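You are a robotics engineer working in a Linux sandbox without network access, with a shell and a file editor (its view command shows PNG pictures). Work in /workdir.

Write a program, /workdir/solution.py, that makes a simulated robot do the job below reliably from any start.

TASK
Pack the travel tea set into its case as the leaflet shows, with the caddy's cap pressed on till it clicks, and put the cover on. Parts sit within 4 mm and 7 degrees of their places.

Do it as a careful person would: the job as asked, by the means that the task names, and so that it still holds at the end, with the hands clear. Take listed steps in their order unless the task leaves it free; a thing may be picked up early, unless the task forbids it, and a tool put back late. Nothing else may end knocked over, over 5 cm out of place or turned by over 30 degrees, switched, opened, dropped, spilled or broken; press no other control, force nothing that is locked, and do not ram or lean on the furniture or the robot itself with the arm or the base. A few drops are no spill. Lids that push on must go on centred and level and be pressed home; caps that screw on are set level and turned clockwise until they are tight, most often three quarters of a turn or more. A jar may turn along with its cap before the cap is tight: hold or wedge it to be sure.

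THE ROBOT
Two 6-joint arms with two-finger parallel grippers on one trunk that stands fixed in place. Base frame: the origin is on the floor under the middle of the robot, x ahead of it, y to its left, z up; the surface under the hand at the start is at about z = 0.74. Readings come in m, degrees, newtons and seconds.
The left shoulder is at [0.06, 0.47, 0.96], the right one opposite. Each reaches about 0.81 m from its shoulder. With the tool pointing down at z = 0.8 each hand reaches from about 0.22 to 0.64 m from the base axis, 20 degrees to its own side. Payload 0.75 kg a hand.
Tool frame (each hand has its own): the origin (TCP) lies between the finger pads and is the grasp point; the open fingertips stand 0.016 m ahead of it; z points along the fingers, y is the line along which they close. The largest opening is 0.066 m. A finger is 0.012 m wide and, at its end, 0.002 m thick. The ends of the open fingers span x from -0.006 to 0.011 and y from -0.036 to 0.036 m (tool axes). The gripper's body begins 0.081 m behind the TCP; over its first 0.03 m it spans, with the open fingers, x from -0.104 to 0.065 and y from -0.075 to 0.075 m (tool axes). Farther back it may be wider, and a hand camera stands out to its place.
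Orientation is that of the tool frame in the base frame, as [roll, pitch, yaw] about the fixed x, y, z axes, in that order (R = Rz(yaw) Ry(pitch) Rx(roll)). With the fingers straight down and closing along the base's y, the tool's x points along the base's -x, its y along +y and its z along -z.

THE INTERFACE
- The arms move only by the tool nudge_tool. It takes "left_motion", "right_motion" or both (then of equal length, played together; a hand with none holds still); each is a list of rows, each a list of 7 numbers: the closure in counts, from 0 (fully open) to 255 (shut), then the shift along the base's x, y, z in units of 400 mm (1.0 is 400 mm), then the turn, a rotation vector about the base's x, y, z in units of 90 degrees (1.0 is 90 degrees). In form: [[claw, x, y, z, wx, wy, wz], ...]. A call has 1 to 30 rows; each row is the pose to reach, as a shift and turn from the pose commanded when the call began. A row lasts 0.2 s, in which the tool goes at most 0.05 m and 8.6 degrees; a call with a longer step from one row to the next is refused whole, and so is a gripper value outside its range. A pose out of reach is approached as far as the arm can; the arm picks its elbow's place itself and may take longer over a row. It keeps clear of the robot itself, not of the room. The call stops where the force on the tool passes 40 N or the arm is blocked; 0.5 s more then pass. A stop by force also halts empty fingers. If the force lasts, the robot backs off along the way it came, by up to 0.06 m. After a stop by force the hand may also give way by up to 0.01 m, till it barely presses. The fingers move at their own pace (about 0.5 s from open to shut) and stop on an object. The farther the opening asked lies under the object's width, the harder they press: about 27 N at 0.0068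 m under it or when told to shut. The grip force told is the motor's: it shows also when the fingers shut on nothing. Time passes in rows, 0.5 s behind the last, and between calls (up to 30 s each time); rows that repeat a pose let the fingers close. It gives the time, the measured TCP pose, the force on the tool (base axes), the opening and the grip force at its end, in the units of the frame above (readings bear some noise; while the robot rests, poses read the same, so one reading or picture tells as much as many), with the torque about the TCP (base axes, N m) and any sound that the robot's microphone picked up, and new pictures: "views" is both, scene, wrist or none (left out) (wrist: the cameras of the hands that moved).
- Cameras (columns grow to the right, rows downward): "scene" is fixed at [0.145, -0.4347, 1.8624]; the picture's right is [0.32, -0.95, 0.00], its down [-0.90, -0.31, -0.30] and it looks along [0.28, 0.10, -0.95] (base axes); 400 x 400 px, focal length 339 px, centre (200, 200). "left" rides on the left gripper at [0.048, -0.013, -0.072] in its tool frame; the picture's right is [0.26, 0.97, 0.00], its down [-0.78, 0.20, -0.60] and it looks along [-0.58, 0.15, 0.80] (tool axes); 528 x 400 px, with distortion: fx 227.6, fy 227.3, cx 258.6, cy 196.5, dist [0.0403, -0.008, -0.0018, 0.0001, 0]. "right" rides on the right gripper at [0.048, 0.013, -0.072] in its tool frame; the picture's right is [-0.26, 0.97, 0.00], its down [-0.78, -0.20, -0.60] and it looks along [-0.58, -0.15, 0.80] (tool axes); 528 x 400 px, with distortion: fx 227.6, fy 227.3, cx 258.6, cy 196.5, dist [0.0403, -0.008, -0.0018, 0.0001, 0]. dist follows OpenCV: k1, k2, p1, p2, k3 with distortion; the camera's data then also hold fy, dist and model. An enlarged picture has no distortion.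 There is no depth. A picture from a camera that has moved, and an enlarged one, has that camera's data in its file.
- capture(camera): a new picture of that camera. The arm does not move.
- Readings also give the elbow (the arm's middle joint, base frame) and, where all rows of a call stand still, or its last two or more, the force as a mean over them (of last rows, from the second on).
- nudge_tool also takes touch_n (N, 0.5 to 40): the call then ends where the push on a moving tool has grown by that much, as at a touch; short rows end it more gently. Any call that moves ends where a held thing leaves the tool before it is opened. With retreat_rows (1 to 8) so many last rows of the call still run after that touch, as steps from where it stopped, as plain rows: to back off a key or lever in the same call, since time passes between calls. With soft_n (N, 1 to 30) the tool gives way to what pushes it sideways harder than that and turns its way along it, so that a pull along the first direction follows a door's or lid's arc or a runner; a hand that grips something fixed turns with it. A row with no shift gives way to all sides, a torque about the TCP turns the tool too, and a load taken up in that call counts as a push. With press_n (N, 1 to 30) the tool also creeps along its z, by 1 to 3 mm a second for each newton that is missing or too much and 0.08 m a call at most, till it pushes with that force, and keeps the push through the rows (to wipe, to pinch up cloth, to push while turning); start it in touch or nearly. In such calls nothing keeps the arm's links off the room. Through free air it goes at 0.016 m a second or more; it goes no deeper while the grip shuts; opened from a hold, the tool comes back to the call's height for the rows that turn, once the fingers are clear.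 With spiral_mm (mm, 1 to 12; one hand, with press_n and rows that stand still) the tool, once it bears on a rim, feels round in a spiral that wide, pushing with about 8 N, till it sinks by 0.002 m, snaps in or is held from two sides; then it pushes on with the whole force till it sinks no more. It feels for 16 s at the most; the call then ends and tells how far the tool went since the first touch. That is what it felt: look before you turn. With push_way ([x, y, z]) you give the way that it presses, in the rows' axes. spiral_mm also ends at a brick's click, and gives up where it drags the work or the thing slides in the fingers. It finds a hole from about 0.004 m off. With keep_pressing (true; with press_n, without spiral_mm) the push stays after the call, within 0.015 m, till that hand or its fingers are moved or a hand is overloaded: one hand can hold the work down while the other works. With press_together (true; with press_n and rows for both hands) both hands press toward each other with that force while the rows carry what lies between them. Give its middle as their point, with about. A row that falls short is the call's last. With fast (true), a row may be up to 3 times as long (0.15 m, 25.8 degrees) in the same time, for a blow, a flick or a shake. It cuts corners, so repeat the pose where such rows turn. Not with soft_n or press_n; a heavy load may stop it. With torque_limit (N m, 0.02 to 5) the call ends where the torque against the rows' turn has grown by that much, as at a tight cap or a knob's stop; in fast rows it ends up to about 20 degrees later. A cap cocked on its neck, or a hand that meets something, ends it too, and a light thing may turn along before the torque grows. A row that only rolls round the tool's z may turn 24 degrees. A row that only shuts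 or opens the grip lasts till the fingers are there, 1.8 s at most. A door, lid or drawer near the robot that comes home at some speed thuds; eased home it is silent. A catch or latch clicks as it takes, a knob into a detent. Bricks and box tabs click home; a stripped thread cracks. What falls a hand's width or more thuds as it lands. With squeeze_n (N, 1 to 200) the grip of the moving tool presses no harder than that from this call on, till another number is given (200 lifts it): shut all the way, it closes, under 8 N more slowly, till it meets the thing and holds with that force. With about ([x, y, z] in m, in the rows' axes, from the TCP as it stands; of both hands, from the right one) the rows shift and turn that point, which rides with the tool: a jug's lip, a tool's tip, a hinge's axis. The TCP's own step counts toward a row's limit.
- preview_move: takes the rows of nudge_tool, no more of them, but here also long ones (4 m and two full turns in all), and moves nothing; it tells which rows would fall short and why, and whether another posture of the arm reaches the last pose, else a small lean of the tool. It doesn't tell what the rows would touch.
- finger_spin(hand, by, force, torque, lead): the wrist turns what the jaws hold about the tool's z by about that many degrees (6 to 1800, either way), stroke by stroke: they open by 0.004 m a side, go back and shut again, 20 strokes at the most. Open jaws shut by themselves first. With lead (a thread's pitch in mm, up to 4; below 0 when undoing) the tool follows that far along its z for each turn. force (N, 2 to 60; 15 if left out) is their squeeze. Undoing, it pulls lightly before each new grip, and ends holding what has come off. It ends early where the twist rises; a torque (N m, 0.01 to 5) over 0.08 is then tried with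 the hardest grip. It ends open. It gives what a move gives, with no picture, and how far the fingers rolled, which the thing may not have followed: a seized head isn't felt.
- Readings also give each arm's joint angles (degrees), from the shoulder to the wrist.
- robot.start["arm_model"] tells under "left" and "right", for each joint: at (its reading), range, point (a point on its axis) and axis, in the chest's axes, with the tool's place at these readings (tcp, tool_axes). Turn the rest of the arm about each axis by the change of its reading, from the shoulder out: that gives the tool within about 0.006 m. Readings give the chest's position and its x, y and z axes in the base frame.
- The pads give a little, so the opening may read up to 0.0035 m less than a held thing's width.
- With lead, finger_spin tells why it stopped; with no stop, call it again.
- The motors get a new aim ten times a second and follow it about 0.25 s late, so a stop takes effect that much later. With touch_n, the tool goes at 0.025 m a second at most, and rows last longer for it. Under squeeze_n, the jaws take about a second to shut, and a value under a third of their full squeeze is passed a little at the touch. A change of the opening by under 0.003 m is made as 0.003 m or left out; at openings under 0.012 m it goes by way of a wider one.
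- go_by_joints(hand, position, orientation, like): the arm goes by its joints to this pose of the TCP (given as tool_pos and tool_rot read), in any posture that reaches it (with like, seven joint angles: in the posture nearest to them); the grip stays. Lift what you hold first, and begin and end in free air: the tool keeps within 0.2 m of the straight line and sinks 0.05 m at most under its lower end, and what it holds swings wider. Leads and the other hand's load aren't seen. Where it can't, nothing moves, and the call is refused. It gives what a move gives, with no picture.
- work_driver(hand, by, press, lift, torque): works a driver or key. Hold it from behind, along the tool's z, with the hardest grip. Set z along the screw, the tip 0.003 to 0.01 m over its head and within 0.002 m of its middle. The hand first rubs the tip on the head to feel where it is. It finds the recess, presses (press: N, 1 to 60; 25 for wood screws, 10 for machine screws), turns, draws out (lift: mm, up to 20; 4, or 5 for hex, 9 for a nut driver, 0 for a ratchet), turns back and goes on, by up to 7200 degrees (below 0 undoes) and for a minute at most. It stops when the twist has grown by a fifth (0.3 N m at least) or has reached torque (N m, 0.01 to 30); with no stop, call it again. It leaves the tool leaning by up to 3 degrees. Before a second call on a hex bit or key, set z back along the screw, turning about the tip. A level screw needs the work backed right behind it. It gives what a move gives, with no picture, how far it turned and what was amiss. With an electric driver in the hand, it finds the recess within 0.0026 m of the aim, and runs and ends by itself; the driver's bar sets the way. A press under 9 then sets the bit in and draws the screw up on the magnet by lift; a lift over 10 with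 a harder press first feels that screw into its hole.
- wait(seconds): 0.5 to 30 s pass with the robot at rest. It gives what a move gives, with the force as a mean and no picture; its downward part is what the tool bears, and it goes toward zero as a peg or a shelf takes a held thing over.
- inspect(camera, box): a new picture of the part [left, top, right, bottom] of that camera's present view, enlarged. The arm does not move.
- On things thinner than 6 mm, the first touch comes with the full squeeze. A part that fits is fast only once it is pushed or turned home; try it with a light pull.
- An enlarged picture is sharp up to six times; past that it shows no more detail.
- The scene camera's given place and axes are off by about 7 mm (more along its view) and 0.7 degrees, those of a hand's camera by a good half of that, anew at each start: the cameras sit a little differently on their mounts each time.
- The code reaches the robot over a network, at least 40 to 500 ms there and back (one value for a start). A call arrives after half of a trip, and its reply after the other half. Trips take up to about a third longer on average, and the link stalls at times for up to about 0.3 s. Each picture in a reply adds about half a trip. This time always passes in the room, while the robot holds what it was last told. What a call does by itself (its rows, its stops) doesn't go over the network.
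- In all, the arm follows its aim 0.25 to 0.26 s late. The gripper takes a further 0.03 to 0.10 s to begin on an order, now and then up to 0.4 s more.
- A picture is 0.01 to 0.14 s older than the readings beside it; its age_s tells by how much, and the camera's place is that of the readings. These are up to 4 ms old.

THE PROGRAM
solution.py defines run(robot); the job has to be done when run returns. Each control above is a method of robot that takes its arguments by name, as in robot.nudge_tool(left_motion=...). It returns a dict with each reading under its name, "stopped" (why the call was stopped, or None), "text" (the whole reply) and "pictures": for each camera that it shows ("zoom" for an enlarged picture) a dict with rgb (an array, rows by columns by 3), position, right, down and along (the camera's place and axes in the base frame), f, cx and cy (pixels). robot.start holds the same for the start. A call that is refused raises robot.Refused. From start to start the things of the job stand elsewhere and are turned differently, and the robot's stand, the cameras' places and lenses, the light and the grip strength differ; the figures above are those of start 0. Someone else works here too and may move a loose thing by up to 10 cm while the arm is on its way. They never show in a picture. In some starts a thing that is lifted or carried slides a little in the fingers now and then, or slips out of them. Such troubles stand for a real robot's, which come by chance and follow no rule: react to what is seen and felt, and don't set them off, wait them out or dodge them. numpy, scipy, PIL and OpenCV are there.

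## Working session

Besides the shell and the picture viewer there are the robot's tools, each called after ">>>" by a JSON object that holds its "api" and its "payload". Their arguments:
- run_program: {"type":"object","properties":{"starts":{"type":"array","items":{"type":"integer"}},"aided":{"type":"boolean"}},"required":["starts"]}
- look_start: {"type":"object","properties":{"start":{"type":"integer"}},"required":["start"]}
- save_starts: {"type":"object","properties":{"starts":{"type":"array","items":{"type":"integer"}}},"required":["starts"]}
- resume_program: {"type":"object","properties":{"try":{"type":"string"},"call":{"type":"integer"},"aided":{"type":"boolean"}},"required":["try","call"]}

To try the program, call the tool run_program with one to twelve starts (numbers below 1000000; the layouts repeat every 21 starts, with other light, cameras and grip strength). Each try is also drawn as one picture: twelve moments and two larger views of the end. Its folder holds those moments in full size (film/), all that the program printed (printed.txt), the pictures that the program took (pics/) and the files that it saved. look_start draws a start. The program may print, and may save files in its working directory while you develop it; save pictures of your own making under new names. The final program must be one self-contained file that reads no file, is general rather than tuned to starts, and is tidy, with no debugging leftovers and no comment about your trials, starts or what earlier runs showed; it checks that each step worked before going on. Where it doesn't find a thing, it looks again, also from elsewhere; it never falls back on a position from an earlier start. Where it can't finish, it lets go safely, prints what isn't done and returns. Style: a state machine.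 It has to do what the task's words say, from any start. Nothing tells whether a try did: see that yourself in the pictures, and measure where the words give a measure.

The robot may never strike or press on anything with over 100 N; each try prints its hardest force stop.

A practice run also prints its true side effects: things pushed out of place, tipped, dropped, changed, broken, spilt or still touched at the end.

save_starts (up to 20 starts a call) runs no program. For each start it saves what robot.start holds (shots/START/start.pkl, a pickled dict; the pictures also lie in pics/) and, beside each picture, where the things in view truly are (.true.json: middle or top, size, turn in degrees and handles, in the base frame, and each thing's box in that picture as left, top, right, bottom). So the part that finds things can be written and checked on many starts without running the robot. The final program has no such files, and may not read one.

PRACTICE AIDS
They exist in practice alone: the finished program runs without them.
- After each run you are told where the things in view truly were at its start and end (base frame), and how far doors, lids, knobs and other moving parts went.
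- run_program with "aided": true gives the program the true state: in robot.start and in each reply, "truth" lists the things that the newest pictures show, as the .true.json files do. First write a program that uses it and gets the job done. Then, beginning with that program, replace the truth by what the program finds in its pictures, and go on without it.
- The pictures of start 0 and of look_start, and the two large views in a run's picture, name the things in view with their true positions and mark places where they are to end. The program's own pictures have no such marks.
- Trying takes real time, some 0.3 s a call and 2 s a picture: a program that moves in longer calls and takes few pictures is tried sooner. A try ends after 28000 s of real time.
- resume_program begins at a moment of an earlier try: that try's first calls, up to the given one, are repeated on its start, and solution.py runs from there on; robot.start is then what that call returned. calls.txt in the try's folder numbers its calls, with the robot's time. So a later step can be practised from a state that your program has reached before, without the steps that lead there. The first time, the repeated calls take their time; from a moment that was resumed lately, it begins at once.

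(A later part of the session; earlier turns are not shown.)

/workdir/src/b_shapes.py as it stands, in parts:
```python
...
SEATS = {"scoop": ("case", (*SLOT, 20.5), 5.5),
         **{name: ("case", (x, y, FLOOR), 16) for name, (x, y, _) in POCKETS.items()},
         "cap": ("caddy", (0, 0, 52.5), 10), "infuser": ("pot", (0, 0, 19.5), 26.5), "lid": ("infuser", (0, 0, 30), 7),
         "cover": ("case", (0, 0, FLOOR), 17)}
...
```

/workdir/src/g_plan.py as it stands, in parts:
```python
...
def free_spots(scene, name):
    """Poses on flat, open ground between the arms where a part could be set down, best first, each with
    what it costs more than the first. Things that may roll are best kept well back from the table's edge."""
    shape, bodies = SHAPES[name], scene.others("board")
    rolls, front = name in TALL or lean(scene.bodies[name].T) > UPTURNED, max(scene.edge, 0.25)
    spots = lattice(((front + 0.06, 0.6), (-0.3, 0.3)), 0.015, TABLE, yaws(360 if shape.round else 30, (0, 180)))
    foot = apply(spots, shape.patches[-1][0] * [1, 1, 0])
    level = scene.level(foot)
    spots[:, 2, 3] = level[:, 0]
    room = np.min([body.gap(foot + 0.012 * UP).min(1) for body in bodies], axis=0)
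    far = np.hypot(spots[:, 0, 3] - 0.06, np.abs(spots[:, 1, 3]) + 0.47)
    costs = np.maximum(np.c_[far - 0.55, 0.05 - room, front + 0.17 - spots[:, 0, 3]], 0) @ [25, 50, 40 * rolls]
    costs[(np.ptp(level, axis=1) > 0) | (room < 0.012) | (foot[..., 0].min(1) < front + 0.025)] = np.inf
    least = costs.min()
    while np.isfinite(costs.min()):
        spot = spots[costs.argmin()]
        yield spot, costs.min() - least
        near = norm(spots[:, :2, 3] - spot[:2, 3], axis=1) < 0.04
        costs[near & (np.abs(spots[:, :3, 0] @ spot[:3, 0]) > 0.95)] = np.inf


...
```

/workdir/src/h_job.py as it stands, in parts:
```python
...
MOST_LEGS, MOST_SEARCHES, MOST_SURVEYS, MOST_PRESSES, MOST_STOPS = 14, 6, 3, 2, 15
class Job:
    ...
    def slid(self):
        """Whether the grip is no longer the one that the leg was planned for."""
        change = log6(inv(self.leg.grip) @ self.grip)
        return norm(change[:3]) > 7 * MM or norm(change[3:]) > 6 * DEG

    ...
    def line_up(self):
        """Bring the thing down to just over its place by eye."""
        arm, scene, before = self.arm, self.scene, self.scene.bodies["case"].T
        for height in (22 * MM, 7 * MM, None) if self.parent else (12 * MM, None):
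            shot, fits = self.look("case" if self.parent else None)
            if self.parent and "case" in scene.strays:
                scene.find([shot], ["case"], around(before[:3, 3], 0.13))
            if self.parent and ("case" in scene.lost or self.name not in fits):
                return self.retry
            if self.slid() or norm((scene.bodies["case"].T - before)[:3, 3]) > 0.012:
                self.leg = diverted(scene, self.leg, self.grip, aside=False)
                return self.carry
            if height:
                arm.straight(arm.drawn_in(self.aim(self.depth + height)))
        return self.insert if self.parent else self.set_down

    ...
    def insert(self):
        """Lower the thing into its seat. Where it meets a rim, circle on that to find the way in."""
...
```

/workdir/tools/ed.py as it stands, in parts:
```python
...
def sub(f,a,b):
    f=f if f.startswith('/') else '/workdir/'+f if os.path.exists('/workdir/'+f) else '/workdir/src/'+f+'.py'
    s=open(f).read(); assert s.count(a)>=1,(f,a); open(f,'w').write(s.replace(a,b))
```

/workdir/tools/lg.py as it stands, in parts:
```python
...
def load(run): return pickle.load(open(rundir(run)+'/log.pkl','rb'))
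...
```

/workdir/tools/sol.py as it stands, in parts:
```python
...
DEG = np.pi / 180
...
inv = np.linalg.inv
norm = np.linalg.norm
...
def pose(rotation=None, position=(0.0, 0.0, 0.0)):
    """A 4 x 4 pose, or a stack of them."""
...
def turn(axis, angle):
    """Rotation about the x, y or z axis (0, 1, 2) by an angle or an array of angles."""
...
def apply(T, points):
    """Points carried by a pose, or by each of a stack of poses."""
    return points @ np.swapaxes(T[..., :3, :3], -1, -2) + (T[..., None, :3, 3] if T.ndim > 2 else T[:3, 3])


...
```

```bash
cd /workdir && sed -n 135,412p src/f_find.py
```

```text
            fit = Fit([shot], shape, slid, loose, others, pads)
            held = shape.gap(apply(inv(fit.T) @ pads, 5 * MM * UP)) < 2 * MM
            if fit.merit > best.merit and held and lowest(shape, fit.T) > floor - 6 * MM:
                best = fit
    return (best, True) if best.merit > firm.merit + 0.06 and best.support > 0.7 else (firm, False)


class Scene:
    """The bodies in the room, kept up to date from every picture. packed holds the places of the things
    in the case, lost names what has to be looked for, strays what did not fit in the last shot,
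    and edge is the x at which the table begins."""

    def __init__(self, arms):
        self.map, self.shapes, self.bodies, self.packed = Map(arms), dict(SHAPES), {}, {}
        self.lost, self.strays, self.edge = set(), set(), None

    def others(self, *names):
        """The bodies whose places are known, but for those named. With the case goes what is in it."""
        gone = self.lost.union(names)
        gone.update(self.packed if "case" in gone else ())
        return [body for name, body in self.bodies.items() if name not in gone]

    def seat(self, name):
        """The pose in which a thing belongs. What nests in the pot has play, and uses it to keep over the pocket."""
        parent, place, _ = SEATS[name]
        T = levelled(self.bodies[parent].T) @ pose(None, np.array(place) * MM)
        return shifted(T, capped((self.seat("pot") - T)[:3, 3] * [1, 1, 0], 1.3 * MM)) if name in NESTED else T

    def awaited(self, name):
        """Whether a thing has a seat that is ready for it."""
        return name in SEATS and SEATS[name][0] in ("case", *self.packed) and "case" in self.bodies

    def seated(self, name, tries):
        """Whether a thing is down in its seat. It cannot sit too deep, however it may look.
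        What has play has to sit near the middle, above all in the first tries; the cover centres itself."""
        body, off = self.bodies[name], inv(self.seat(name)) @ self.bodies[name].T
        miss = body.middle - self.seat("pot" if name in NESTED else name)[:3, 3]
        limit = min(2.4 + 0.2 * tries, 3.8) if name in NESTED else 3.8 if name in PARTS else 9
        return norm(miss[:2]) < limit * MM and foot(body.shape, off) < 3.8 * MM and lean(off) < 6 * DEG

    def pack(self, name):
        """From now on a thing rides with the case, upright and within the play of its seat."""
        body, seat = self.bodies[name], self.seat(name)
        miss = (apply(body.T, body.shape.height * UP) - seat[:3, 3]) * [1, 1, 0]
        T = pose(levelled(body.T)[:3, :3], seat[:3, 3] + capped(miss, (2.4 if name in NESTED else 1.4) * MM))
        self.packed[name] = inv(levelled(self.bodies["case"].T)) @ T
        self.shapes["case"] = self.bodies["case"].shape = filled(self.packed)
        self.carry_along()

    def level(self, points):
        """The height of the table, the board or the case at some places."""
        level = np.full(points.shape[:-1], TABLE)
        for body in self.others(*PARTS, "cover", "basket", "leaflet"):
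            level[body.gap(points * [1, 1, 0] + (TABLE + 4 * MM) * UP) < 0] = TABLE + body.shape.height
        return level

    def flat(self, name, T):
        """The pose in which a thing would stand upright at a pose's place. An upturned cap stays so."""
        if name == "cap" and lean(T) > UPTURNED:
            return overturned(SHAPES[name], self.flat(name, overturned(SHAPES[name], T)))
        place = apply(T, SHAPES[name].middle)
        place[2] = self.level(place) if name in PARTS else TABLE
        if self.awaited(name) and norm(place[:2] - self.seat(name)[:2, 3]) < 5 * MM:
            place[2] = self.seat(name)[2, 3]
        return pose(levelled(T)[:3, :3] if SHAPES[name].round else turn(2, heading(T)), place)

    def put(self, name, T, sigma=ASKEW):
        """Take a body to be at a pose, whatever was known of it."""
        body = self.bodies.setdefault(name, Body(name, self.shapes[name], T))
        body.T = T
        self.map.assume(body, sigma)
        self.lost.discard(name)

    def enter(self, name, T):
        """Put a body flat on the ground if it nearly is so, and else as it is."""
        flat = self.flat(name, T)
        if lean(inv(flat) @ T) < 6 * DEG and abs(flat[2, 3] - T[2, 3]) < 3.5 * MM:
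            self.put(name, flat, STANDING)
        else:
            self.put(name, T)
        self.carry_along()

    def carry_along(self):
        """Keep what is packed in its place in the case."""
        for name, place in self.packed.items():
            self.put(name, self.bodies["case"].T @ place, spread(1.0, 0.3, 5, rise=0.5))

    def sightings(self, shots, sigma, names):
        """Fit the named bodies in each shot, near where they are taken to be."""
        result = []
        for name in names:
            body = self.bodies[name]
            for shot in viewers(shots, body.shape, body.T, 6 if name in PARTS else len(shots)):
                fit = Fit([shot], body.shape, body.T, sigma, self.others(name))
                if fit.support > 0.55 and fit.count > 30:
                    result.append(sighting(shot, body, fit))
        return result

    def find_cameras(self, shots):
        """Find how each camera sits on its hand, from the fingers' edges."""
        found = []
        for shot in shots:
            fit = max((Fit([shot], shot.fingers, shot.camera @ inv(mount), spread(6, 0.45))
                       for mount in (shot.arm.mount, shot.arm.given_mount)), key=lambda fit: fit.support)
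            if fit.support > 0.75:
                fit.information *= 0.2
                found.append(sighting(shot, None, fit))
                self.map.solve(found)
        self.map.solve(found, keep=True)
        for shot in shots:
            shot.mask_fingers()

    def find_landmark(self, shots, name, area, twin):
        """Find the case or the board while the arms' readings are still some degrees off.
        Its twin is the turn after which it looks much the same."""
        shape, options = SHAPES[name], []
        for _, found in peaks(shots, shape.patches, lattice(area, 0.025, TABLE, yaws(12)), 1, 0.08):
            for T in (found, found @ pose(turn(2, twin))):
                fits = []
                near = lattice(around(T[:3, 3], 0.045), 0.013, TABLE, T[:3, :3] @ yaws(6, (-12, 13)))
                for shot in viewers(shots, shape, T, 8):
                    for _, start in peaks([shot], shape.patches, near, 1, 0.05):
                        rough = Fit([shot], shape, start, spread(8, 3.5, rise=15))
                        fit = Fit([shot], shape, rough.T, spread(4, 2, rise=8))
                        if fit.support > 0.6 and fit.count > 60:
                            fits.append((shot, fit))
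                options.append((sum(fit.count * (fit.support - 0.5) for _, fit in fits), T, fits))
        _, T, fits = max(options, key=lambda option: option[0], default=(0, None, []))
        if fits:
            self.enter(name, T)
        return [sighting(shot, self.bodies[name], fit) for shot, fit in fits]

    def find_edge(self, shots):
        """Find the nearest line across the worktop along which the table shows."""
        lines = pose(None, [(x, 0.0, TABLE) for x in np.arange(0.15, 0.45, 0.004)])
        share = agreement(shots, spots([(0, y, 0) for y in range(-500, 300, 20)], "table"), lines, self.others(), 0.0)
        self.edge = lines[np.argmax(share >= 0.5 * share.max()), 0, 3]

    def judge(self, shots, name, T):
        """A thing's pose near a guess, with a score from its edges and colours.
        It is taken to stand flat unless a tilted pose fits clearly better."""
        shape, others = self.shapes[name], self.others(name)
        shots, tipped = viewers(shots, shape, T, 5), shape.round and lean(T) > 35 * DEG
        patches = toppled(shape, T[:3, :3])[1] if tipped else shape.patches

        def rated(start, sigma, trust, patches=patches):
            fit = Fit(shots, shape, start, sigma, others)
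            sound = fit.support > 0.5 and lowest(shape, fit.T) > TABLE - 7 * MM
            merit = trust * fit.support * sound * likeness(shots, patches, fit.T[None], others)[0]
            return merit, fit.support, fit.T

        if not shape.outlines and not len(shape.edges):
            return likeness(shots, patches, T[None], others)[0], T
        flat, standing = self.flat(name, T), spread(15 if name == "basket" else 5, 0.3, 6, rise=0.7)
        options = [rated(T, spread(6, 9), 0.87) if tipped else rated(flat, standing, 1.0)]
        if name == "scoop" and options[0][1] < 0.85:
            for roll in (*ROLLS, 180):
                rest, rolled = toppled(shape, turn(0, roll * DEG))
                options.append(rated(flat @ rest, spread(3, 3, 5, rise=2), 0.9 - abs(roll) / 1500, rolled))
        elif shape.round and (tipped or options[0][1] < 0.8):
            middle = pose(None, shape.middle)
            for draws in Fit.DRAWS.reshape(-1, 4, 6).swapaxes(0, 1):
                trials = T @ middle @ exp6(draws * spread(4, 12, 4)) @ inv(middle)
                options.append(rated(trials[likeness(shots, patches, trials).argmax()], spread(2.5, 6), 0.87))
            options.append(rated(max(options, key=lambda option: option[0])[2], spread(1.5, 4), 0.87))
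        elif name == "cover" and options[0][1] < 0.75:
            for start in [T] + [flat @ toppled(shape, R @ turn(0, 12 * DEG) @ R.T)[0] for R in yaws(45)]:
                propped = rated(Fit(shots, shape, start, spread(15, 6), others).T, spread(5, 2), 0.87)
                options += [propped] * (propped[1] > 0.72)
        return max(options, key=lambda option: option[0])[::2]

    def candidates(self, shots, name, area, tilt):
        """Likely poses of a thing within an area, standing or tipped over, each with its score."""
        shape, result = self.shapes[name], []
        rest, patches = toppled(shape, turn(0, tilt)) if tilt else (np.eye(4), shape.patches)
        if name in PARTS:
            rotations = yaws(360) if shape.round and tilt in (0, np.pi) else yaws(20 if shape.round else 12)
            poses, apart = lattice(area, 0.01 if tilt else 0.007, TABLE + 4 * MM, rotations), 0.03
            if name in self.bodies:
                poses[:, 2, 3] = np.maximum(self.level(poses[:, :3, 3]), poses[:, 2, 3])
            for body in self.others(name, "board"):
                poses = poses[body.gap(poses[:, :3, 3] + 10 * MM * UP) > (20 if body.name == "leaflet" else 6) * MM]
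        else:
            poses, apart = lattice(area, 0.02, TABLE, yaws(10)), 0.06
        for score, T in peaks(shots, patches, poses @ rest, 8 if tilt else 4, apart, self.others(name)):
            if score > max([0.25] + [entry[0] for entry in result]):
                result += [(*self.judge(shots, name, guess), name) for guess in [T] + end_for_end(shape, T)[:1]]
        return result

    def find(self, shots, names, area):
        """Look for things where they were or belong, and then all over an area, standing and lying."""
        names, found = list(names), []
        self.lost.update(names)
        for name in filter(self.bodies.get, names):
            last = self.bodies[name].T
            guesses = [last] + ([pose(levelled(last)[:3, :3], self.seat(name)[:3, 3])] if self.awaited(name) else [])
            found += [(*self.judge(shots, name, T), name) for T in guesses]
        for tilts, needed in (((), 0.6), ((0,), 0.42), ((55,), 0.42), ((90, 180), 0.3)):
            found += [entry for name in names for tilt in tilts if not tilt or SHAPES[name].round and len(shots) > 1
                      for entry in self.candidates(shots, name, area, tilt * DEG)]
            for score, T, name in sorted(found, key=lambda entry: -entry[0]):
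                middle, rivals = apply(T, SHAPES[name].middle), self.others("board", "case", *self.packed)
                if name in names and score > needed and all(body.gap(middle) > 4 * MM for body in rivals):
                    self.enter(name, T)
                    names.remove(name)

    def survey(self, shots, misses):
        """Calibrate the arms on the case and the board, and find everything else."""
        self.find_cameras(shots)
        self.map.solve([entry for name, twin in (("case", np.pi), ("board", np.pi / 2))
                        for entry in self.find_landmark(shots, name, search_area(name, misses), twin)])
        if "case" not in self.bodies:
            return
        for sigma in (spread(6, 1.5), spread(3, 1.0)):
            self.map.solve(self.sightings(shots, sigma, list(self.bodies)))
        for name in ("cover", "basket", "leaflet"):
            self.find(shots, [name], search_area(name, misses))
        self.find(shots, PARTS, WORKTOP)
        for sigma, keep in ((spread(2.5, 1.5), False), (spread(1.5, 1.0), True)):
            self.map.solve(self.sightings(shots, sigma, [body.name for body in self.others("basket", "leaflet")]), keep)
        self.find_edge(shots)

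    def track(self, shot, body, loose):
        """A body's fit in a shot. A loose part may have been nudged or tilted, the scoop may lie rolled,
        and the cap the other way up."""
        shape, others, flat = body.shape, self.others(body.name), self.flat(body.name, body.T)
        firm = Fit([shot], shape, body.T, spread(2.0, 0.8), others, shot.tool)
        starts, standing = [], spread(2.5, 0.5, 2.5, rise=1.2)
        if loose:
            starts += [(flat, standing)] + [(T, spread(4, 4)) for T in [body.T] + end_for_end(shape, body.T)]
        if loose and body.name == "scoop":
            starts += [(flat @ pose(None, (0, aside * MM, 0)), standing) for aside in (-3, 3)]
            starts += [(flat @ toppled(shape, turn(0, roll * DEG))[0], spread(4, 4)) for roll in ROLLS[1:]]
        best = max([firm] + [Fit([shot], shape, T, sigma, others) for T, sigma in starts],
                   key=lambda fit: fit.merit - 0.03 * (lean(inv(flat) @ fit.T) > 6.5 * DEG) + 0.02 * (fit is firm))
        if best.support > 0.7 and norm(best.T[:3, 2] - body.T[:3, 2]) > 6.5 * DEG:
            self.enter(body.name, best.T)
        if loose and body.name == "cap" and best.support > 0.65 and other_way_up(shot, best.T):
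            self.enter(body.name, self.flat(body.name, overturned(shape, best.T)))
            return self.track(shot, body, False)
        return best

    def shown(self, shot, name, T):
        """How well a thing's own colours show at a pose."""
        shape = self.shapes[name]
        patches = toppled(shape, T[:3, :3])[1] if shape.round and lean(T) > 35 * DEG else shape.patches
        return likeness([shot], patches[:-1], T[None], self.others(name))[0]

    def observe(self, shot, held, focus):
        """Bring the map and the arm's calibration up to date with a shot, and return the fits made.
        The body in focus may have been nudged; any other that plainly is not where it should be is lost."""
        seen, fits, self.strays = [], {}, set()
        for body in self.others("basket", "leaflet", held, *(set(self.packed) - {focus})):
            if norm(body.middle - shot.camera[:3, 3]) < 0.3 + body.shape.size:
                fit = self.track(shot, body, body.name == focus and focus in PARTS and focus not in self.packed)
                if fit.count <= 30:
                    continue
                entry, error = sighting(shot, body, fit), log6(inv(fit.T) @ body.T)
                moved = error @ inv(inv(entry[3]) + np.diag(spread(1.5, 2.0) ** 2)) @ error > 9
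                doubtful = fit.support < 0.8 and body.name in PARTS
                if fit.support < 0.5 or (doubtful and self.shown(shot, body.name, fit.T) < 0.17):
                    self.strays.add(body.name)
                elif fit.support > 0.58 + 3 / fit.count and (body.name == focus or not moved or fit.merit > 0.72):
                    seen.append(entry)
                    fits[body.name] = fit
                    if moved or body.name == focus:
                        self.map.loosen(body, spread(5, 0.0, 3, rise=0.0) if moved else spread(1.0, 0.0, 0.4, rise=0.0))
        self.map.solve(seen, keep=True)
        shot.arm.play = shot.play
        if focus in self.packed and focus in fits:
            self.pack(focus)
        self.carry_along()
        for name in self.strays.difference(("case", "board"), self.packed):
            if self.shown(shot, name, self.bodies[name].T) < 0.2:
                self.lost.add(name)
        return fits
```

```bash
cd /workdir && cat tools/fe.py && cat tools/lg.py | head -60 && ls runs | sed 's/_start.*//' | sort | uniq -c | tail -14 && ls runs/034_start334
```

```text
# end errors from pasted truth: start cx cy yaw | name x y ...
import sys,numpy as np
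from dev import *
for line in sys.stdin:
    if not line.strip(): continue
    h,*ps=[p.split() for p in line.split('|')]; C=inv(pose(turn(2,float(h[3])*DEG),[float(h[1]),float(h[2]),0])); o=h[0]; seen=set()
    for n,x,y in ps:
        p=apply(C,np.array([float(x),float(y),0]))[:2]
        if n=='cup': n=min(CUPS,key=lambda m:norm(p-SEATS[m][1][:2]))
        n=next(m for m in SEATS if m.startswith(n)); seen.add(n)
        r={'cap':'caddy','infuser':'pot','lid':'pot'}.get(n,n); o+=' %s %.1f'%(n[:3],norm(p-SEATS[r][1][:2]))
    print(o,'| not listed:',[n for n in SEATS if n not in seen])
import sys,pickle,glob,io,json,os; from dev import *
def rundir(run): return f'/workdir/runs/{run}' if os.path.isdir(f'/workdir/runs/{run}') else sorted(glob.glob(f'/workdir/runs/{run}*'))[0]
def load(run): return pickle.load(open(rundir(run)+'/log.pkl','rb'))
def thaw(data):
    class U(pickle.Unpickler):
        def find_class(s,m,n): return Exception if n=='Refused' else super().find_class(m,n)
        def persistent_load(s,k):
            a,b=k.split(':'); return SHAPES.get(b) if a=='shape' else getattr(sol,b) if a=='class' else None
    j=U(io.BytesIO(data)).load(); S=j.scene
    if S.packed: S.shapes=dict(SHAPES); S.shapes['case']=S.bodies['case'].shape=filled(S.packed)
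    return j
class Run:
    def __init__(s,run):
        s.dir=rundir(run); s.log,s.snaps=load(run)
        fs=sorted(glob.glob(s.dir+'/pics/*.png'),key=lambda f:int(os.path.basename(f).split('_')[0]))
        fs=[f for f in fs if not os.path.basename(f).startswith('000')]
        s.files=dict(zip([i for i,e in enumerate(s.log) if e['name']=='capture'],fs))
    def picture(s,i):
        p=dict(list(s.log[i]['out']['pictures'].values())[0]); p['rgb']=cv2.imread(s.files[i])[...,::-1].copy(); return p
    def look(s,i):
        "job before look i, its focus, and the (masked) shot"
        focus,data=s.snaps['look',i]; job=thaw(data); p=s.picture(i); shot=Shot(job.arm,p); shot.rgb=p['rgb']; shot.play=job.arm.play.copy(); shot.mask_fingers()
        return job,focus,shot
    def state(s,i,name=None): return thaw(next(v for k,v in s.snaps.items() if k[0]=='state' and k[1]==i and name in (None,k[2])))
    def truth(s,i): return s.log[i]['out'].get('truth')
def crop(shot,bodies,box=None,S=2.0,others=()):
    im=cv2.resize(shot.rgb,None,fx=S,fy=S,interpolation=cv2.INTER_CUBIC); im=np.uint8(255*(im/255.)**.8)
    for k,b in enumerate(bodies):
        for u in shot.edges(b.shape,b.T,others)[0]: cv2.circle(im,tuple(int(x) for x in np.round((u+.5)*S-.5)),1,[(255,0,255),(0,255,255),(0,255,0)][k%3],-1)
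    return im if box is None else im[int(box[1]*S):int(box[3]*S),int(box[0]*S):int(box[2]*S)]
if __name__=='__main__':
    log,snaps=load(sys.argv[1]); a,b=int(sys.argv[2]),int(sys.argv[3])
    for i in range(a,min(b+1,len(log))):
        e=log[i]; o=e['out']
        if e['name']!='nudge_tool': print(i,e['name'],e['tag']); continue
        h='left' if 'left_motion' in e['args'] else 'right'; r=np.array(e['args'][h+'_motion'])
        print(i,e['tag'][:8],h[0],len(r),'d',(r[-1,1:4]*400).round(0),(r[-1,4:]*90).round(0),'p',(np.array(o[h+'_tool_pos'])*1e3).round(1),'q',np.array(o[h+'_joint angles'])[[0,1,3,4,5,6]].round(0),'f',np.array(o[h+'_contact_force']).round(0),'w%.1f'%(o[h+'_grip_width']*1e3),'STOP' if o['stopped'] else '',o.get('heard',''))
     12 023
     12 024
     12 025
     12 026
     12 027
     12 028
     10 029
     10 030
     12 031
     12 032
      9 033
     12 034
      8 035
     12 036
calls.txt
film
film.png
pics
printed.txt
solution.py
```

```bash
cd /workdir/tools && cat > z20.py <<'E'
import glob,sys,pickle
from lg import *
def pos(t): 
    return np.array(t.get('middle') or t.get('top'))
for run in ('024','025','028'):
  for d in sorted(glob.glob(f'/workdir/runs/{run}_*')):
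    try: log,snaps=pickle.load(open(d+'/log.pkl','rb'))
    except Exception as e: continue
    last={}
    for i,e in enumerate(log):
        for t in e['out'].get('truth') or []:
            last[t['name']]=(i,t)
    if '-v' in sys.argv: print(last); break
    def P(n): return pos(last[[k for k in last if n in k][0]][1])*1e3
    try:
        c=[k for k in last if 'case' in k and 'cover' not in k][0]; t=last[c][1]
        C=inv(pose(turn(2,t['turn']*DEG if 'turn' in t else 0),P(c)))
        print(d[-12:],[ (n,apply(C,P(n))[:2].round(1)) for n in ('pot','infuser','lid')])
    except Exception as e: print(d,e)
  if '-v' in sys.argv: break
E
python z20.py -v | cut -c1-2500
```

```text
{'fitted tea case': (448, {'name': 'fitted tea case', 'centre': [0.482, -0.362, 0.753], 'size': [0.292, 0.202, 0.027], 'yaw': -105.0, 'tilt': 0, 'foot_top_z': [0.74, 0.767]}), 'clay brewing pot': (448, {'name': 'clay brewing pot', 'centre': [0.549, -0.289, 0.773], 'size': [0.06, 0.06, 0.046], 'yaw': 57.0, 'tilt': 0, 'foot_top_z': [0.75, 0.796]}), 'sharing pitcher': (448, {'name': 'sharing pitcher', 'centre': [0.525, -0.379, 0.78], 'size': [0.054, 0.054, 0.06], 'yaw': -173.0, 'tilt': 0, 'foot_top_z': [0.75, 0.81]}), 'sealed travel caddy': (448, {'name': 'sealed travel caddy', 'centre': [0.505, -0.463, 0.781], 'size': [0.045, 0.045, 0.063], 'yaw': 2.0, 'tilt': 0, 'foot_top_z': [0.75, 0.813]}), 'tasting cup': (448, {'name': 'tasting cup', 'centre': [0.432, -0.454, 0.767], 'size': [0.047, 0.047, 0.034], 'yaw': -114.0, 'tilt': 0, 'foot_top_z': [0.75, 0.784]}), 'steel infuser': (448, {'name': 'steel infuser', 'centre': [0.549, -0.29, 0.788], 'size': [0.054, 0.054, 0.037], 'yaw': -90.0, 'tilt': 0, 'foot_top_z': [0.77, 0.807]}), 'clay pot lid': (448, {'name': 'clay pot lid', 'centre': [0.549, -0.29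, 0.813], 'size': [0.055, 0.055, 0.027], 'yaw': -95.0, 'tilt': 0, 'foot_top_z': [0.8, 0.827]}), 'bamboo tea scoop': (448, {'name': 'bamboo tea scoop', 'centre': [0.413, -0.345, 0.768], 'size': [0.106, 0.022, 0.015], 'yaw': 75.0, 'tilt': 0, 'foot_top_z': [0.761, 0.776]}), 'bamboo case cover': (448, {'name': 'bamboo case cover', 'centre': [0.481, -0.363, 0.81], 'size': [0.29, 0.2, 0.12], 'yaw': -105.0, 'tilt': 0, 'foot_top_z': [0.75, 0.87], 'handles': [[0.481, -0.363, 0.863]]}), 'travel caddy cap': (448, {'name': 'travel caddy cap', 'centre': [0.505, -0.463, 0.81], 'size': [0.046, 0.046, 0.016], 'yaw': -55.0, 'tilt': 0, 'foot_top_z': [0.802, 0.819]}), 'tea ware board': (446, {'name': 'tea ware board', 'centre': [0.46, -0.03, 0.744], 'size': [0.28, 0.32, 0.008], 'yaw': -90.0, 'tilt': 0, 'foot_top_z': [0.74, 0.748]}), 'checked towel': (396, {'name': 'checked towel', 'centre': [0.394, 0.3, 0.762], 'corners': [[0.303, 0.192, 0.76], [0.483, 0.193, 0.767], [0.502, 0.415, 0.76], [0.302, 0.4, 0.757]], 'top_z': 0.797, 'own_corners': [[0.302, 0.399, 0.771], [0.302, 0.193, 0.774], [0.489, 0.206, 0.746], [0.5, 0.417, 0.746]], 'lies_open': 0.36}), 'bamboo washing basket': (399, {'name': 'bamboo washing basket', 'centre': [0.5, 0.3, 0.777], 'size': [0.28, 0.41, 0.075], 'yaw': -90.0, 'tilt': 0, 'foot_top_z': [0.74, 0.815]}), 'red t-shirt': (399, {'name': 'red t-shirt', 'centre': [0.599, 
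```

```bash
cd /workdir/tools && cat > z20.py <<'E'
import glob,sys,pickle
from lg import *
for run in ('024','025','028'):
  for d in sorted(glob.glob(f'/workdir/runs/{run}_*')):
    try: log,snaps=pickle.load(open(d+'/log.pkl','rb'))
    except Exception as e: continue
    last={}
    for i,e in enumerate(log):
        for t in e['out'].get('truth') or []:
            last[t['name']]=(i,t)
    P=lambda n: np.array(last[n][1]['centre'])*1e3
    try:
        C=inv(pose(turn(2,last['fitted tea case'][1]['yaw']*DEG),P('fitted tea case')))
        s=np.array(SEATS['pot'][1][:2])
        v=[apply(C,P(n))[:2]-s for n in ('clay brewing pot','steel infuser','clay pot lid')]
        n=sum(1 for k in snaps if k[0]=='state' and k[2]=='grasp')
        print(d[-12:],' '.join('%5.1f'%norm(x) for x in v),'| inf-pot %.1f lid-inf %.1f lid-pot %.1f'%(norm(v[1]-v[0]),norm(v[2]-v[1]),norm(v[2]-v[0])),[last[n][1]['tilt'] for n in ('clay brewing pot','steel infuser','clay pot lid')],n)
    except Exception as e: print(d,e)
E
python z20.py; grep -n "SEATS = " -A10 ../src/b_shapes.py; grep -n '"lid"' -A6 ../src/b_shapes.py | head -60
```

```text
s/024_start0   1.2   1.4   1.4 | inf-pot 1.0 lid-inf 0.0 lid-pot 1.0 [0, 0, 0] 14
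s/024_start1   1.0 154.1 334.7 | inf-pot 153.2 lid-inf 184.0 lid-pot 333.8 [0, 0, 0] 16
/024_start14   1.3   1.7   1.0 | inf-pot 1.0 lid-inf 1.0 lid-pot 1.4 [0, 0, 0] 19
/024_start16   1.9   1.6   2.6 | inf-pot 1.4 lid-inf 1.0 lid-pot 2.2 [0, 0, 0] 21
/024_start18   1.4 155.6 304.6 | inf-pot 156.9 lid-inf 153.1 lid-pot 305.8 [0, 0, 0] 15
/024_start20   1.5   2.4   2.4 | inf-pot 2.0 lid-inf 0.0 lid-pot 2.0 [0, 0, 0] 21
/024_start21   1.4   1.8   0.8 | inf-pot 1.4 lid-inf 1.0 lid-pot 1.0 [0, 0, 0] 14
s/024_start3   1.3   1.6   1.3 | inf-pot 2.2 lid-inf 1.4 lid-pot 1.0 [0, 0, 0] 22
/024_start37   0.9   0.5   1.4 | inf-pot 1.0 lid-inf 1.0 lid-pot 1.4 [0, 0, 0] 19
/024_start42   1.2   0.8   0.8 | inf-pot 1.4 lid-inf 0.0 lid-pot 1.4 [0, 0, 0] 16
s/024_start6   1.5   0.8   1.7 | inf-pot 2.2 lid-inf 1.0 lid-pot 2.8 [0, 0, 0] 20
/024_start63   2.2   1.8   1.8 | inf-pot 1.0 lid-inf 0.0 lid-pot 1.0 [0, 0, 0] 15
s/025_start1   1.9   1.7   2.4 | inf-pot 2.0 lid-inf 1.0 lid-pot 3.0 [0, 0, 0] 18
/025_start14   1.0   1.0   0.3 | inf-pot 0.0 lid-inf 1.0 lid-pot 1.0 [0, 0, 0] 19
/025_start16   1.4   1.6   0.9 | inf-pot 1.0 lid-inf 1.0 lid-pot 1.4 [0, 0, 0] 18
/025_start18   2.0   2.8   2.8 | inf-pot 2.0 lid-inf 0.0 lid-pot 2.0 [0, 0, 0] 19
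/025_start42   1.2   0.8   1.2 | inf-pot 1.4 lid-inf 1.0 lid-pot 2.2 [0, 0, 0] 14
/025_start44   1.3   1.1   1.3 | inf-pot 1.4 lid-inf 1.0 lid-pot 2.2 [0, 0, 0] 13
/025_start47   1.4   2.2   1.4 | inf-pot 1.0 lid-inf 1.0 lid-pot 0.0 [0, 0, 0] 17
/025_start52   0.8   0.8   0.7 | inf-pot 0.0 lid-inf 1.0 lid-pot 1.0 [0, 0, 0] 18
/025_start54   0.8   1.3   1.3 | inf-pot 1.0 lid-inf 0.0 lid-pot 1.0 [0, 0, 0] 21
/025_start55   1.0   1.6   1.1 | inf-pot 2.2 lid-inf 1.4 lid-pot 1.0 [0, 0, 0] 23
/025_start58   0.9   0.9   0.9 | inf-pot 0.0 lid-inf 0.0 lid-pot 0.0 [0, 0, 0] 18
/025_start61   2.2   1.7   1.7 | inf-pot 1.4 lid-inf 0.0 lid-pot 1.4 [0, 0, 0] 20
028_start200   1.2   1.0   1.2 | inf-pot 2.2 lid-inf 2.0 lid-pot 1.0 [0, 0, 0] 20
028_start201   2.0   1.3   0.8 | inf-pot 1.4 lid-inf 1.0 lid-pot 2.2 [0, 0, 0] 21
028_start202   1.1   1.7   1.0 | inf-pot 2.0 lid-inf 1.0 lid-pot 1.0 [0, 0, 0] 22
028_start203   2.0   1.7   2.0 | inf-pot 1.0 lid-inf 1.0 lid-pot 2.0 [0, 0, 0] 19
028_start204   2.0   0.9   1.5 | inf-pot 1.4 lid-inf 1.0 lid-pot 2.2 [0, 0, 0] 18
028_start205   0.5   0.9   0.9 | inf-pot 1.0 lid-inf 0.0 lid-pot 1.0 [0, 0, 0] 18
028_start206   2.1   2.1   1.7 | inf-pot 0.0 lid-inf 1.0 lid-pot 1.0 [0, 0, 0] 20
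028_start207   1.0   0.0   1.0 | inf-pot 1.0 lid-inf 1.0 lid-pot 2.0 [0, 0, 0] 18
028_start208   1.7   2.5   3.2 | inf-pot 1.0 lid-inf 1.4 lid-pot 2.2 [0, 0, 0] 20
028_start209   1.0   1.0   0.6 | inf-pot 0.0 lid-inf 1.0 lid-pot 1.0 [0, 0, 0] 20
028_start210   1.2   1.2   0.2 | inf-pot 0.0 lid-inf 1.0 lid-pot 1.0 [0, 0, 0] 14
028_start211   0.5   1.9   3.2 | inf-pot 2.0 lid-inf 1.4 lid-pot 3.2 [0, 0, 0] 21
261:SEATS = {"scoop": ("case", (*SLOT, 20.5), 5.5),
262-         **{name: ("case", (x, y, FLOOR), 16) for name, (x, y, _) in POCKETS.items()},
263-         "cap": ("caddy", (0, 0, 52.5), 10), "infuser": ("pot", (0, 0, 19.5), 26.5), "lid": ("infuser", (0, 0, 30), 7),
264-         "cover": ("case", (0, 0, FLOOR), 17)}
265-NESTED = ("infuser", "lid")
266-
267-# A finger in the tool frame: the x of its middle, the z of its tip, and the corners of its blade and its flange.
268-PAD_X, TIP = 2.4, 17.0
269-BLADE = ((5.1, 0, TIP), (5.1, 2.5, TIP), (13.5, 17.5, -21), (27, 6, -47), (19, 25, -47), (22, 8, -75), (20, 27, -75))
270-FLANGE = ((11.5, -29.5), (16, -37), (17, -47), (17, -70))
271-
139:    "mesh": (0.72, 0.08, -0.2, 0.16, 0.1, 0.09), "lid": (0.87, 0.335, -0.09, 0.12, 0.04, 0.04),
140-    "scoop": (0.56, 0.28, -0.33, 0.18, 0.05, 0.11), "mesh lit": (1.0, -0.03, 0.0, 0.42, 0.07, 0.09),
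141-    "dull foil": (0.72, 0.125, -0.48, 0.2, 0.04, 0.07), "glare": (1.85, -0.04, 0.0, 0.16, 0.04, 0.06),
142-    "bare clay": (0.75, 0.4, -0.25, 0.3, 0.07, 0.06), "steel lit": (1.2, -0.03, 0.03, 0.55, 0.045, 0.055),
143-    "dull tin": (1.1, 0.01, -0.03, 0.27, 0.022, 0.025), "dark tin": (0.05, 0.03, -0.06, 0.22, 0.025, 0.035),
144-    "table in tin": (0.42, -0.07, -0.09, 0.16, 0.025, 0.028),
145-}.items()}
--
221:    "lid": Shape(
222-        [Convex([(27.3, 7), (27.1, 9.2), (18, 12), (7, 14)]), Convex([(7.9, 13), (6.9, 25), (6.7, 26.8)]),
223-         Convex([(21, 0), (21, 7)])],
224-        [circle(27.1, 9.2, 60)], [(0, 72, 0, 30)],
225:        [band(23, 10, 0, 1, "lid"), band(12, 13, 0, 1, "lid", count=8), band(36, 2, 1, 0.8, *GROUND)],
226-        fine=[circle(27.1, 9.2, 60), circle(6.7, 26.8, 20)]),
227-}
228-CUPS, TALL = ("green cup", "blue cup", "white cup", "black cup"), ("pot", "pitcher", "caddy")
229-
230-# The case as the leaflet shows it: heights of its foam and its floor, and x, y and radius of each pocket.
231-FOAM, FLOOR = 25.0, 10.0
--
263:         "cap": ("caddy", (0, 0, 52.5), 10), "infuser": ("pot", (0, 0, 19.5), 26.5), "lid": ("infuser", (0, 0, 30), 7),
264-         "cover": ("case", (0, 0, FLOOR), 17)}
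265:NESTED = ("infuser", "lid")
266-
267-# A finger in the tool frame: the x of its middle, the z of its tip, and the corners of its blade and its flange.
268-PAD_X, TIP = 2.4, 17.0
269-BLADE = ((5.1, 0, TIP), (5.1, 2.5, TIP), (13.5, 17.5, -21), (27, 6, -47), (19, 25, -47), (22, 8, -75), (20, 27, -75))
270-FLANGE = ((11.5, -29.5), (16, -37), (17, -47), (17, -70))
271-
```

```bash
cd /workdir && cat > /tmp/e1.py <<'E'
import sys; sys.path.insert(0,'/workdir/tools')
from ed import sub
sub('g_plan.py','max(scene.edge, 0.25)','max(scene.edge - 0.012, 0.25)')
sub('h_job.py','''            if self.slid() or norm((scene.bodies["case"].T - before)[:3, 3]) > 0.012:
                self.leg''','''            changed = self.slid() or norm((scene.bodies["case"].T - before)[:3, 3]) > 0.012
            if changed and self.tries["divert", self.name] < MOST_LEGS:
                self.tries["divert", self.name] += 1
                self.leg''')
E
cat tools/ed.py; python /tmp/e1.py; grep -n "divert" src/h_job.py; awk 'length>120{print FILENAME": "FNR}' src/*.py; cat exp/devrun.py
```

```text
import os
def sub(f,a,b):
    f=f if f.startswith('/') else '/workdir/'+f if os.path.exists('/workdir/'+f) else '/workdir/src/'+f+'.py'
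    s=open(f).read(); assert s.count(a)>=1,(f,a); open(f,'w').write(s.replace(a,b))
297:            self.leg = diverted(self.scene, self.leg, self.grip, aside=False)
311:                self.leg = diverted(scene, self.leg, self.grip, aside=False)
350:            self.leg = diverted(self.scene, self.leg, self.grip, aside=True)


# ======== development harness
import pickle, time, traceback, copy, os
np.set_printoptions(suppress=True, precision=1, linewidth=200)
DEV = dict(blocked=6, stops=2, calls=1000, cpu=500, wall=2400, until=None, quiet=False)
DEV.update(DEVCFG)
class Abort(Exception): pass
NAMES = {'fitted tea case':'case','clay brewing pot':'pot','sharing pitcher':'pitcher','sealed travel caddy':'caddy','steel infuser':'infuser','clay pot lid':'lid','bamboo tea scoop':'scoop','bamboo case cover':'cover','travel caddy cap':'cap','tea ware board':'board'}
class Logged:
    def __init__(s, robot):
        s.robot, s.start, s.Refused, s.log, s.tag, s.truth, s.stops, s.t0, s.c0 = robot, robot.start, robot.Refused, [], "", [], 0, time.time(), time.process_time()
        s.log.append(dict(name="start", tag="", args={}, out=dict(robot.start)))
    def __getattr__(s, name):
        def call(**k):
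            o = getattr(s.robot, name)(**k); d = dict(o)
            d["pictures"] = {c: {a: b for a, b in p.items() if a != "rgb"} for c, p in (o.get("pictures") or {}).items()}
            s.log.append(dict(name=name, tag=s.tag, args=k, out=d))
            if name == "capture": s.truth = o.get("truth") or []
            s.stops += bool(o.get("stopped") and "left the" not in o["stopped"])
            for line in o["text"].splitlines():
                if not line.startswith(("left_", "right_", "left joints", "right joints", "clock", "chest", "head", "taken", "truth", "stops so")): print("   TEXT", len(s.log) - 1, line[:130])
            if s.stops > DEV["stops"] or len(s.log) > DEV["calls"] or time.process_time() - s.c0 > DEV["cpu"] or time.time() - s.t0 > DEV["wall"]: raise Abort()
            return o
        return call
def snapshot(job):
    rs = [(a.robot, a.reply) for a in job.arms]
    for a in job.arms: a.robot, a.reply = None, {k: v for k, v in a.reply.items() if k not in ("pictures", "truth")}
    import io
    class P(pickle.Pickler):
        def persistent_id(s, o):
            if isinstance(o, Shape): return "shape:" + next((n for n, v in SHAPES.items() if v is o), "case")
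            if isinstance(o, type) and o.__module__ == Job.__module__: return "class:" + o.__name__
            if isinstance(o, Shot): return "shot:"
        def reducer_override(s, o):
            if type(o).__module__ == Job.__module__ and not isinstance(o, type): return object.__new__, (type(o),), o.__dict__
            return NotImplemented
    f = io.BytesIO(); P(f).dump(job)
    for a, (r, y) in zip(job.arms, rs): a.robot, a.reply = r, y
    return f.getvalue()
def terr(robot, name, T):
    c = apply(T, SHAPES[name].middle)
    ts = [t for t in robot.truth if NAMES.get(t["name"]) == name or ("cup" in name and t["name"] == "tasting cup")]
    if not ts: return "-"
    t = min(ts, key=lambda t: norm(np.array(t["centre"]) - c))
    return "%s tilt %.0f/%s" % ((c - t["centre"]) / MM, lean(T) / DEG, t["tilt"]) + ("" if SHAPES[name].round else " yaw %.1f" % ((heading(T) / DEG - t["yaw"] + 90) % 180 - 90))
def run(robot):
    import contextlib
    with open("trace.txt", "w", buffering=1) as f, contextlib.redirect_stdout(f): run_(robot)
    lines = open("trace.txt").read().splitlines()
    print("\n".join(l[:250] for l in lines[-2:]))
def run_(robot):
    robot = Logged(robot); job = Job(robot); snaps = {}
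    out = []
    look0 = Job.look
    def look(s, focus=None, *a, **k):
        snaps["look", len(robot.log)] = (focus, snapshot(s))
        r = look0(s, focus, *a, **k); B = s.scene.bodies; F = r[1]
        print("   look %d: %d seen%s" % (len(robot.log) - 1, len(F), " LOST %s" % s.scene.lost if s.scene.lost else ""),
              "| %s %s %s" % (focus, "%.2f" % F[focus].support if focus in F else "UNSEEN", terr(robot, focus, B[focus].T)) if focus else "",
              "| held %.2f %s grip %s" % (F[s.name].support if s.name in F else -1, terr(robot, s.name, s.arm.tool @ inv(s.grip)), log6(inv(s.leg.grip) @ s.grip) / [MM, MM, MM, DEG, DEG, DEG]) if s.grip is not None else "")
        return r
    Job.look = look
    straight0, init0 = Arm.straight, Blocked.__init__
    def straight(s, T, *a, **k):
        straight0(s, T, *a, **k); s.miss = (s.tool - T)[:3, 3] / MM
        if robot.tag in ("set_down", "press", "insert"): print("      %d miss" % (len(robot.log) - 1), s.miss, "f", np.array(s.reply[s.hand + "_contact_force"]), "gap %.1f" % (job.gap() / MM) if job.grip is not None else "")
    Arm.straight = straight
    def init(s, *a): print("   BLOCKED", len(robot.log) - 1, str(a)[:80], [f.name for f in traceback.extract_stack()[-6:-1]]); init0(s, *a)
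    Blocked.__init__ = init
    rng = np.random.default_rng(int(abs(robot.start["left_tool_pos"][0] + 3 * robot.start["right_tool_pos"][2] + robot.start["pictures"]["left"]["f"]) * 1e5) + DEV.get("seed", 0))
    if DEV.get("steps"): STEPS[:] = DEV["steps"]
    todo = {n: rng.choice(DEV.get("modes", ["lift", "lift", "way", "goal", "seat"])) for n in DEV.get("drop", ())}
    carry0 = Job.carry
    def carry(s):
        mode = todo.get(s.name)
        if mode is None or (mode == "seat" and not s.parent): return carry0(s)
        del todo[s.name]
        s.lift(); s.look()
        if mode != "lift":
            A, B = s.arm.tool, raised(s.aim(0.0), s.cloud())
            s.travel(between(A, B, 10)[rng.integers(2, 9) if mode == "way" else 9])
        for _ in range(30):
            a, tilt = rng.uniform(0, 2 * np.pi), rng.uniform(*DEV.get("tilt", (5, 50))) * DEG * (0.15 if s.name == "cover" else 1)
            c = apply(s.arm.tool @ inv(s.grip), s.body.shape.middle)
            T = raised(pose(None, c) @ exp6(np.r_[0, 0, 0, tilt * np.cos(a), tilt * np.sin(a), 0]) @ pose(None, -c) @ s.arm.tool, s.cloud())
            if strain(s.arm, T) < 8 and clearance(T[None], s.cloud(), s.scene.others(s.name))[0] > 0.005: s.arm.straight(T); break
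        else: tilt = 0
        s.arm.grip(OPEN); robot.wait(seconds=1.5); robot.capture(camera="scene")
        ts = [t for t in robot.truth if NAMES.get(t["name"]) == s.name]
        print("   DROP %d %s %s let go at %s tilt %.0f ->" % (len(robot.log) - 1, s.name, mode, np.round(apply(s.arm.tool @ inv(s.grip), s.body.shape.middle), 3).tolist(), tilt / DEG), [(t["centre"], t["tilt"]) for t in ts])
        raise Blocked("injected")
    Job.carry = carry
    G = globals(); plan0, way0, select0 = G["plan"], G["other_way_up"], Job.select
    flip = dict(phase=0 if DEV.get("flip") else 2, mode=rng.choice(DEV.get("flip") or [0]))
    if flip["mode"] == "drop": flip["phase"] = 2; todo["cap"] = rng.choice(["lift", "way", "goal", "seat"])
    def way(shot, T):
        r = way0(shot, T); print("   WAY", r, "lean %.0f" % (lean(T) / DEG), "phase", flip["phase"])
        return r
    def select(s):
        b = s.scene.bodies.get("cap")
        if flip["phase"] == 0 and "caddy" in s.done and b is not None and "cap" not in s.scene.lost:
            flip["phase"] = 1; print("   FLIP begins", flip["mode"])
        elif flip["phase"] == 1 and (lean(b.T) > (160 if flip["mode"] == "over" else 70) * DEG or s.tries["cap"] > 6):
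            flip["phase"] = 2; s.scene.put("cap", pose(None, b.middle + [0.02, -0.02, 0.07])); s.scene.lost.add("cap"); s.tries["cap"] = 1; robot.capture(camera="scene")
            print("   FLIPPED", len(robot.log) - 1, [(t["centre"], t["tilt"]) for t in robot.truth if NAMES.get(t["name"]) == "cap"])
        return select0(s)
    def plan(scene, arms, name, aside=False):
        if name != "cap" or flip["phase"] != 1: return plan0(scene, arms, name, aside)
        b, O = scene.bodies["cap"], overturned(SHAPES["cap"], np.eye(4)); T = b.T; b.T = T @ O
        g = plan0(scene, arms, name, True); b.T = T
        if g: g.origin, g.grip, g.goal = T, O @ g.grip, g.goal @ O
        return g
    G["plan"], G["other_way_up"], Job.select = plan, way, select
    state = job.survey
    try:
        while state:
            robot.tag = state.__name__; snaps["state", len(robot.log) - 1, state.__name__] = snapshot(job)
            a = job.arm
            if state.__name__ == "approach":
                g = job.leg; print("== %s %s cost %.1f tilt %.0f/%.0f %s" % (job.name, g.arm.hand, g.cost, 180 - lean(g.take) / DEG, 180 - lean(g.leave) / DEG, "seat" if g.goal is None else np.round(g.goal[:3, 3], 3).tolist()),
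                                   "t=%.0f cpu=%.0f wall=%.0f" % (max(a.reply["clock"] for a in job.arms), time.process_time() - robot.c0, time.time() - robot.t0))
            elif state.__name__ not in ("select", "grasp", "check"):
                print("%d %s %s" % (len(robot.log) - 1, state.__name__, job.name), "w=%.1f f=%s" % (a.width / MM, np.array(a.reply[a.hand + "_contact_force"])))
            if DEV["until"] in job.done or job.tries["blocked"] > DEV["blocked"]: break
            state = job.step(state)
    except Exception:
        print(traceback.format_exc()[-900:])
    Job.look, Arm.straight, Blocked.__init__, Job.carry = look0, straight0, init0, carry0
    G["plan"], G["other_way_up"], Job.select = plan0, way0, select0
    pickle.dump((robot.log, snaps), open("log.pkl", "wb"))
    print("END calls=%d t=%.0f cpu=%.0f wall=%.0f" % (len(robot.log), max(a.reply["clock"] for a in job.arms), time.process_time() - robot.c0, time.time() - robot.t0), "left:", [n for n in SEATS if n not in job.done], {k: v for k, v in job.tries.items() if k not in SEATS and k != "survey" and v or v > 2})Traceback (most recent call last):
  File "/tmp/e1.py", line 3, in <module>
    sub('g_plan.py','max(scene.edge, 0.25)','max(scene.edge - 0.012, 0.25)')
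    ~~~^^^^^^^^^^^^^^^^^^^^^^^^^^^^^^^^^^^^^^^^^^^^^^^^^^^^^^^^^^^^^^^^^^^^^
  File "/workdir/tools/ed.py", line 4, in sub
    s=open(f).read(); assert s.count(a)>=1,(f,a); open(f,'w').write(s.replace(a,b))
      ~~~~^^^
FileNotFoundError: [Errno 2] No such file or directory: '/workdir/src/g_plan.py.py'
```

```bash
cd /workdir && sed -i "s/'g_plan.py'/'g_plan'/; s/'h_job.py'/'h_job'/" /tmp/e1.py && python /tmp/e1.py && sed -n 298,318p src/h_job.py && grep -n "scene.edge" src/*.py; awk 'length>120{print FILENAME": "FNR}' src/*.py; python build.py dev 'steps=[["caddy"],["cap"]], flip=["over","over","lying","drop","drop"], tilt=(35,60), cpu=1200, wall=2600, blocked=8, stops=3'
```

```text
        self.travel(self.aim(0.0))
        return self.line_up if self.holding() else self.recover

    def line_up(self):
        """Bring the thing down to just over its place by eye."""
        arm, scene, before = self.arm, self.scene, self.scene.bodies["case"].T
        for height in (22 * MM, 7 * MM, None) if self.parent else (12 * MM, None):
            shot, fits = self.look("case" if self.parent else None)
            if self.parent and "case" in scene.strays:
                scene.find([shot], ["case"], around(before[:3, 3], 0.13))
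            if self.parent and ("case" in scene.lost or self.name not in fits):
                return self.retry
            changed = self.slid() or norm((scene.bodies["case"].T - before)[:3, 3]) > 0.012
            if changed and self.tries["divert", self.name] < MOST_LEGS:
                self.tries["divert", self.name] += 1
                self.leg = diverted(scene, self.leg, self.grip, aside=False)
                return self.carry
            if height:
                arm.straight(arm.drawn_in(self.aim(self.depth + height)))
        return self.insert if self.parent else self.set_down

src/g_plan.py:161:    rolls, front = name in TALL or lean(scene.bodies[name].T) > UPTURNED, max(scene.edge - 0.012, 0.25)
2198 lines
```

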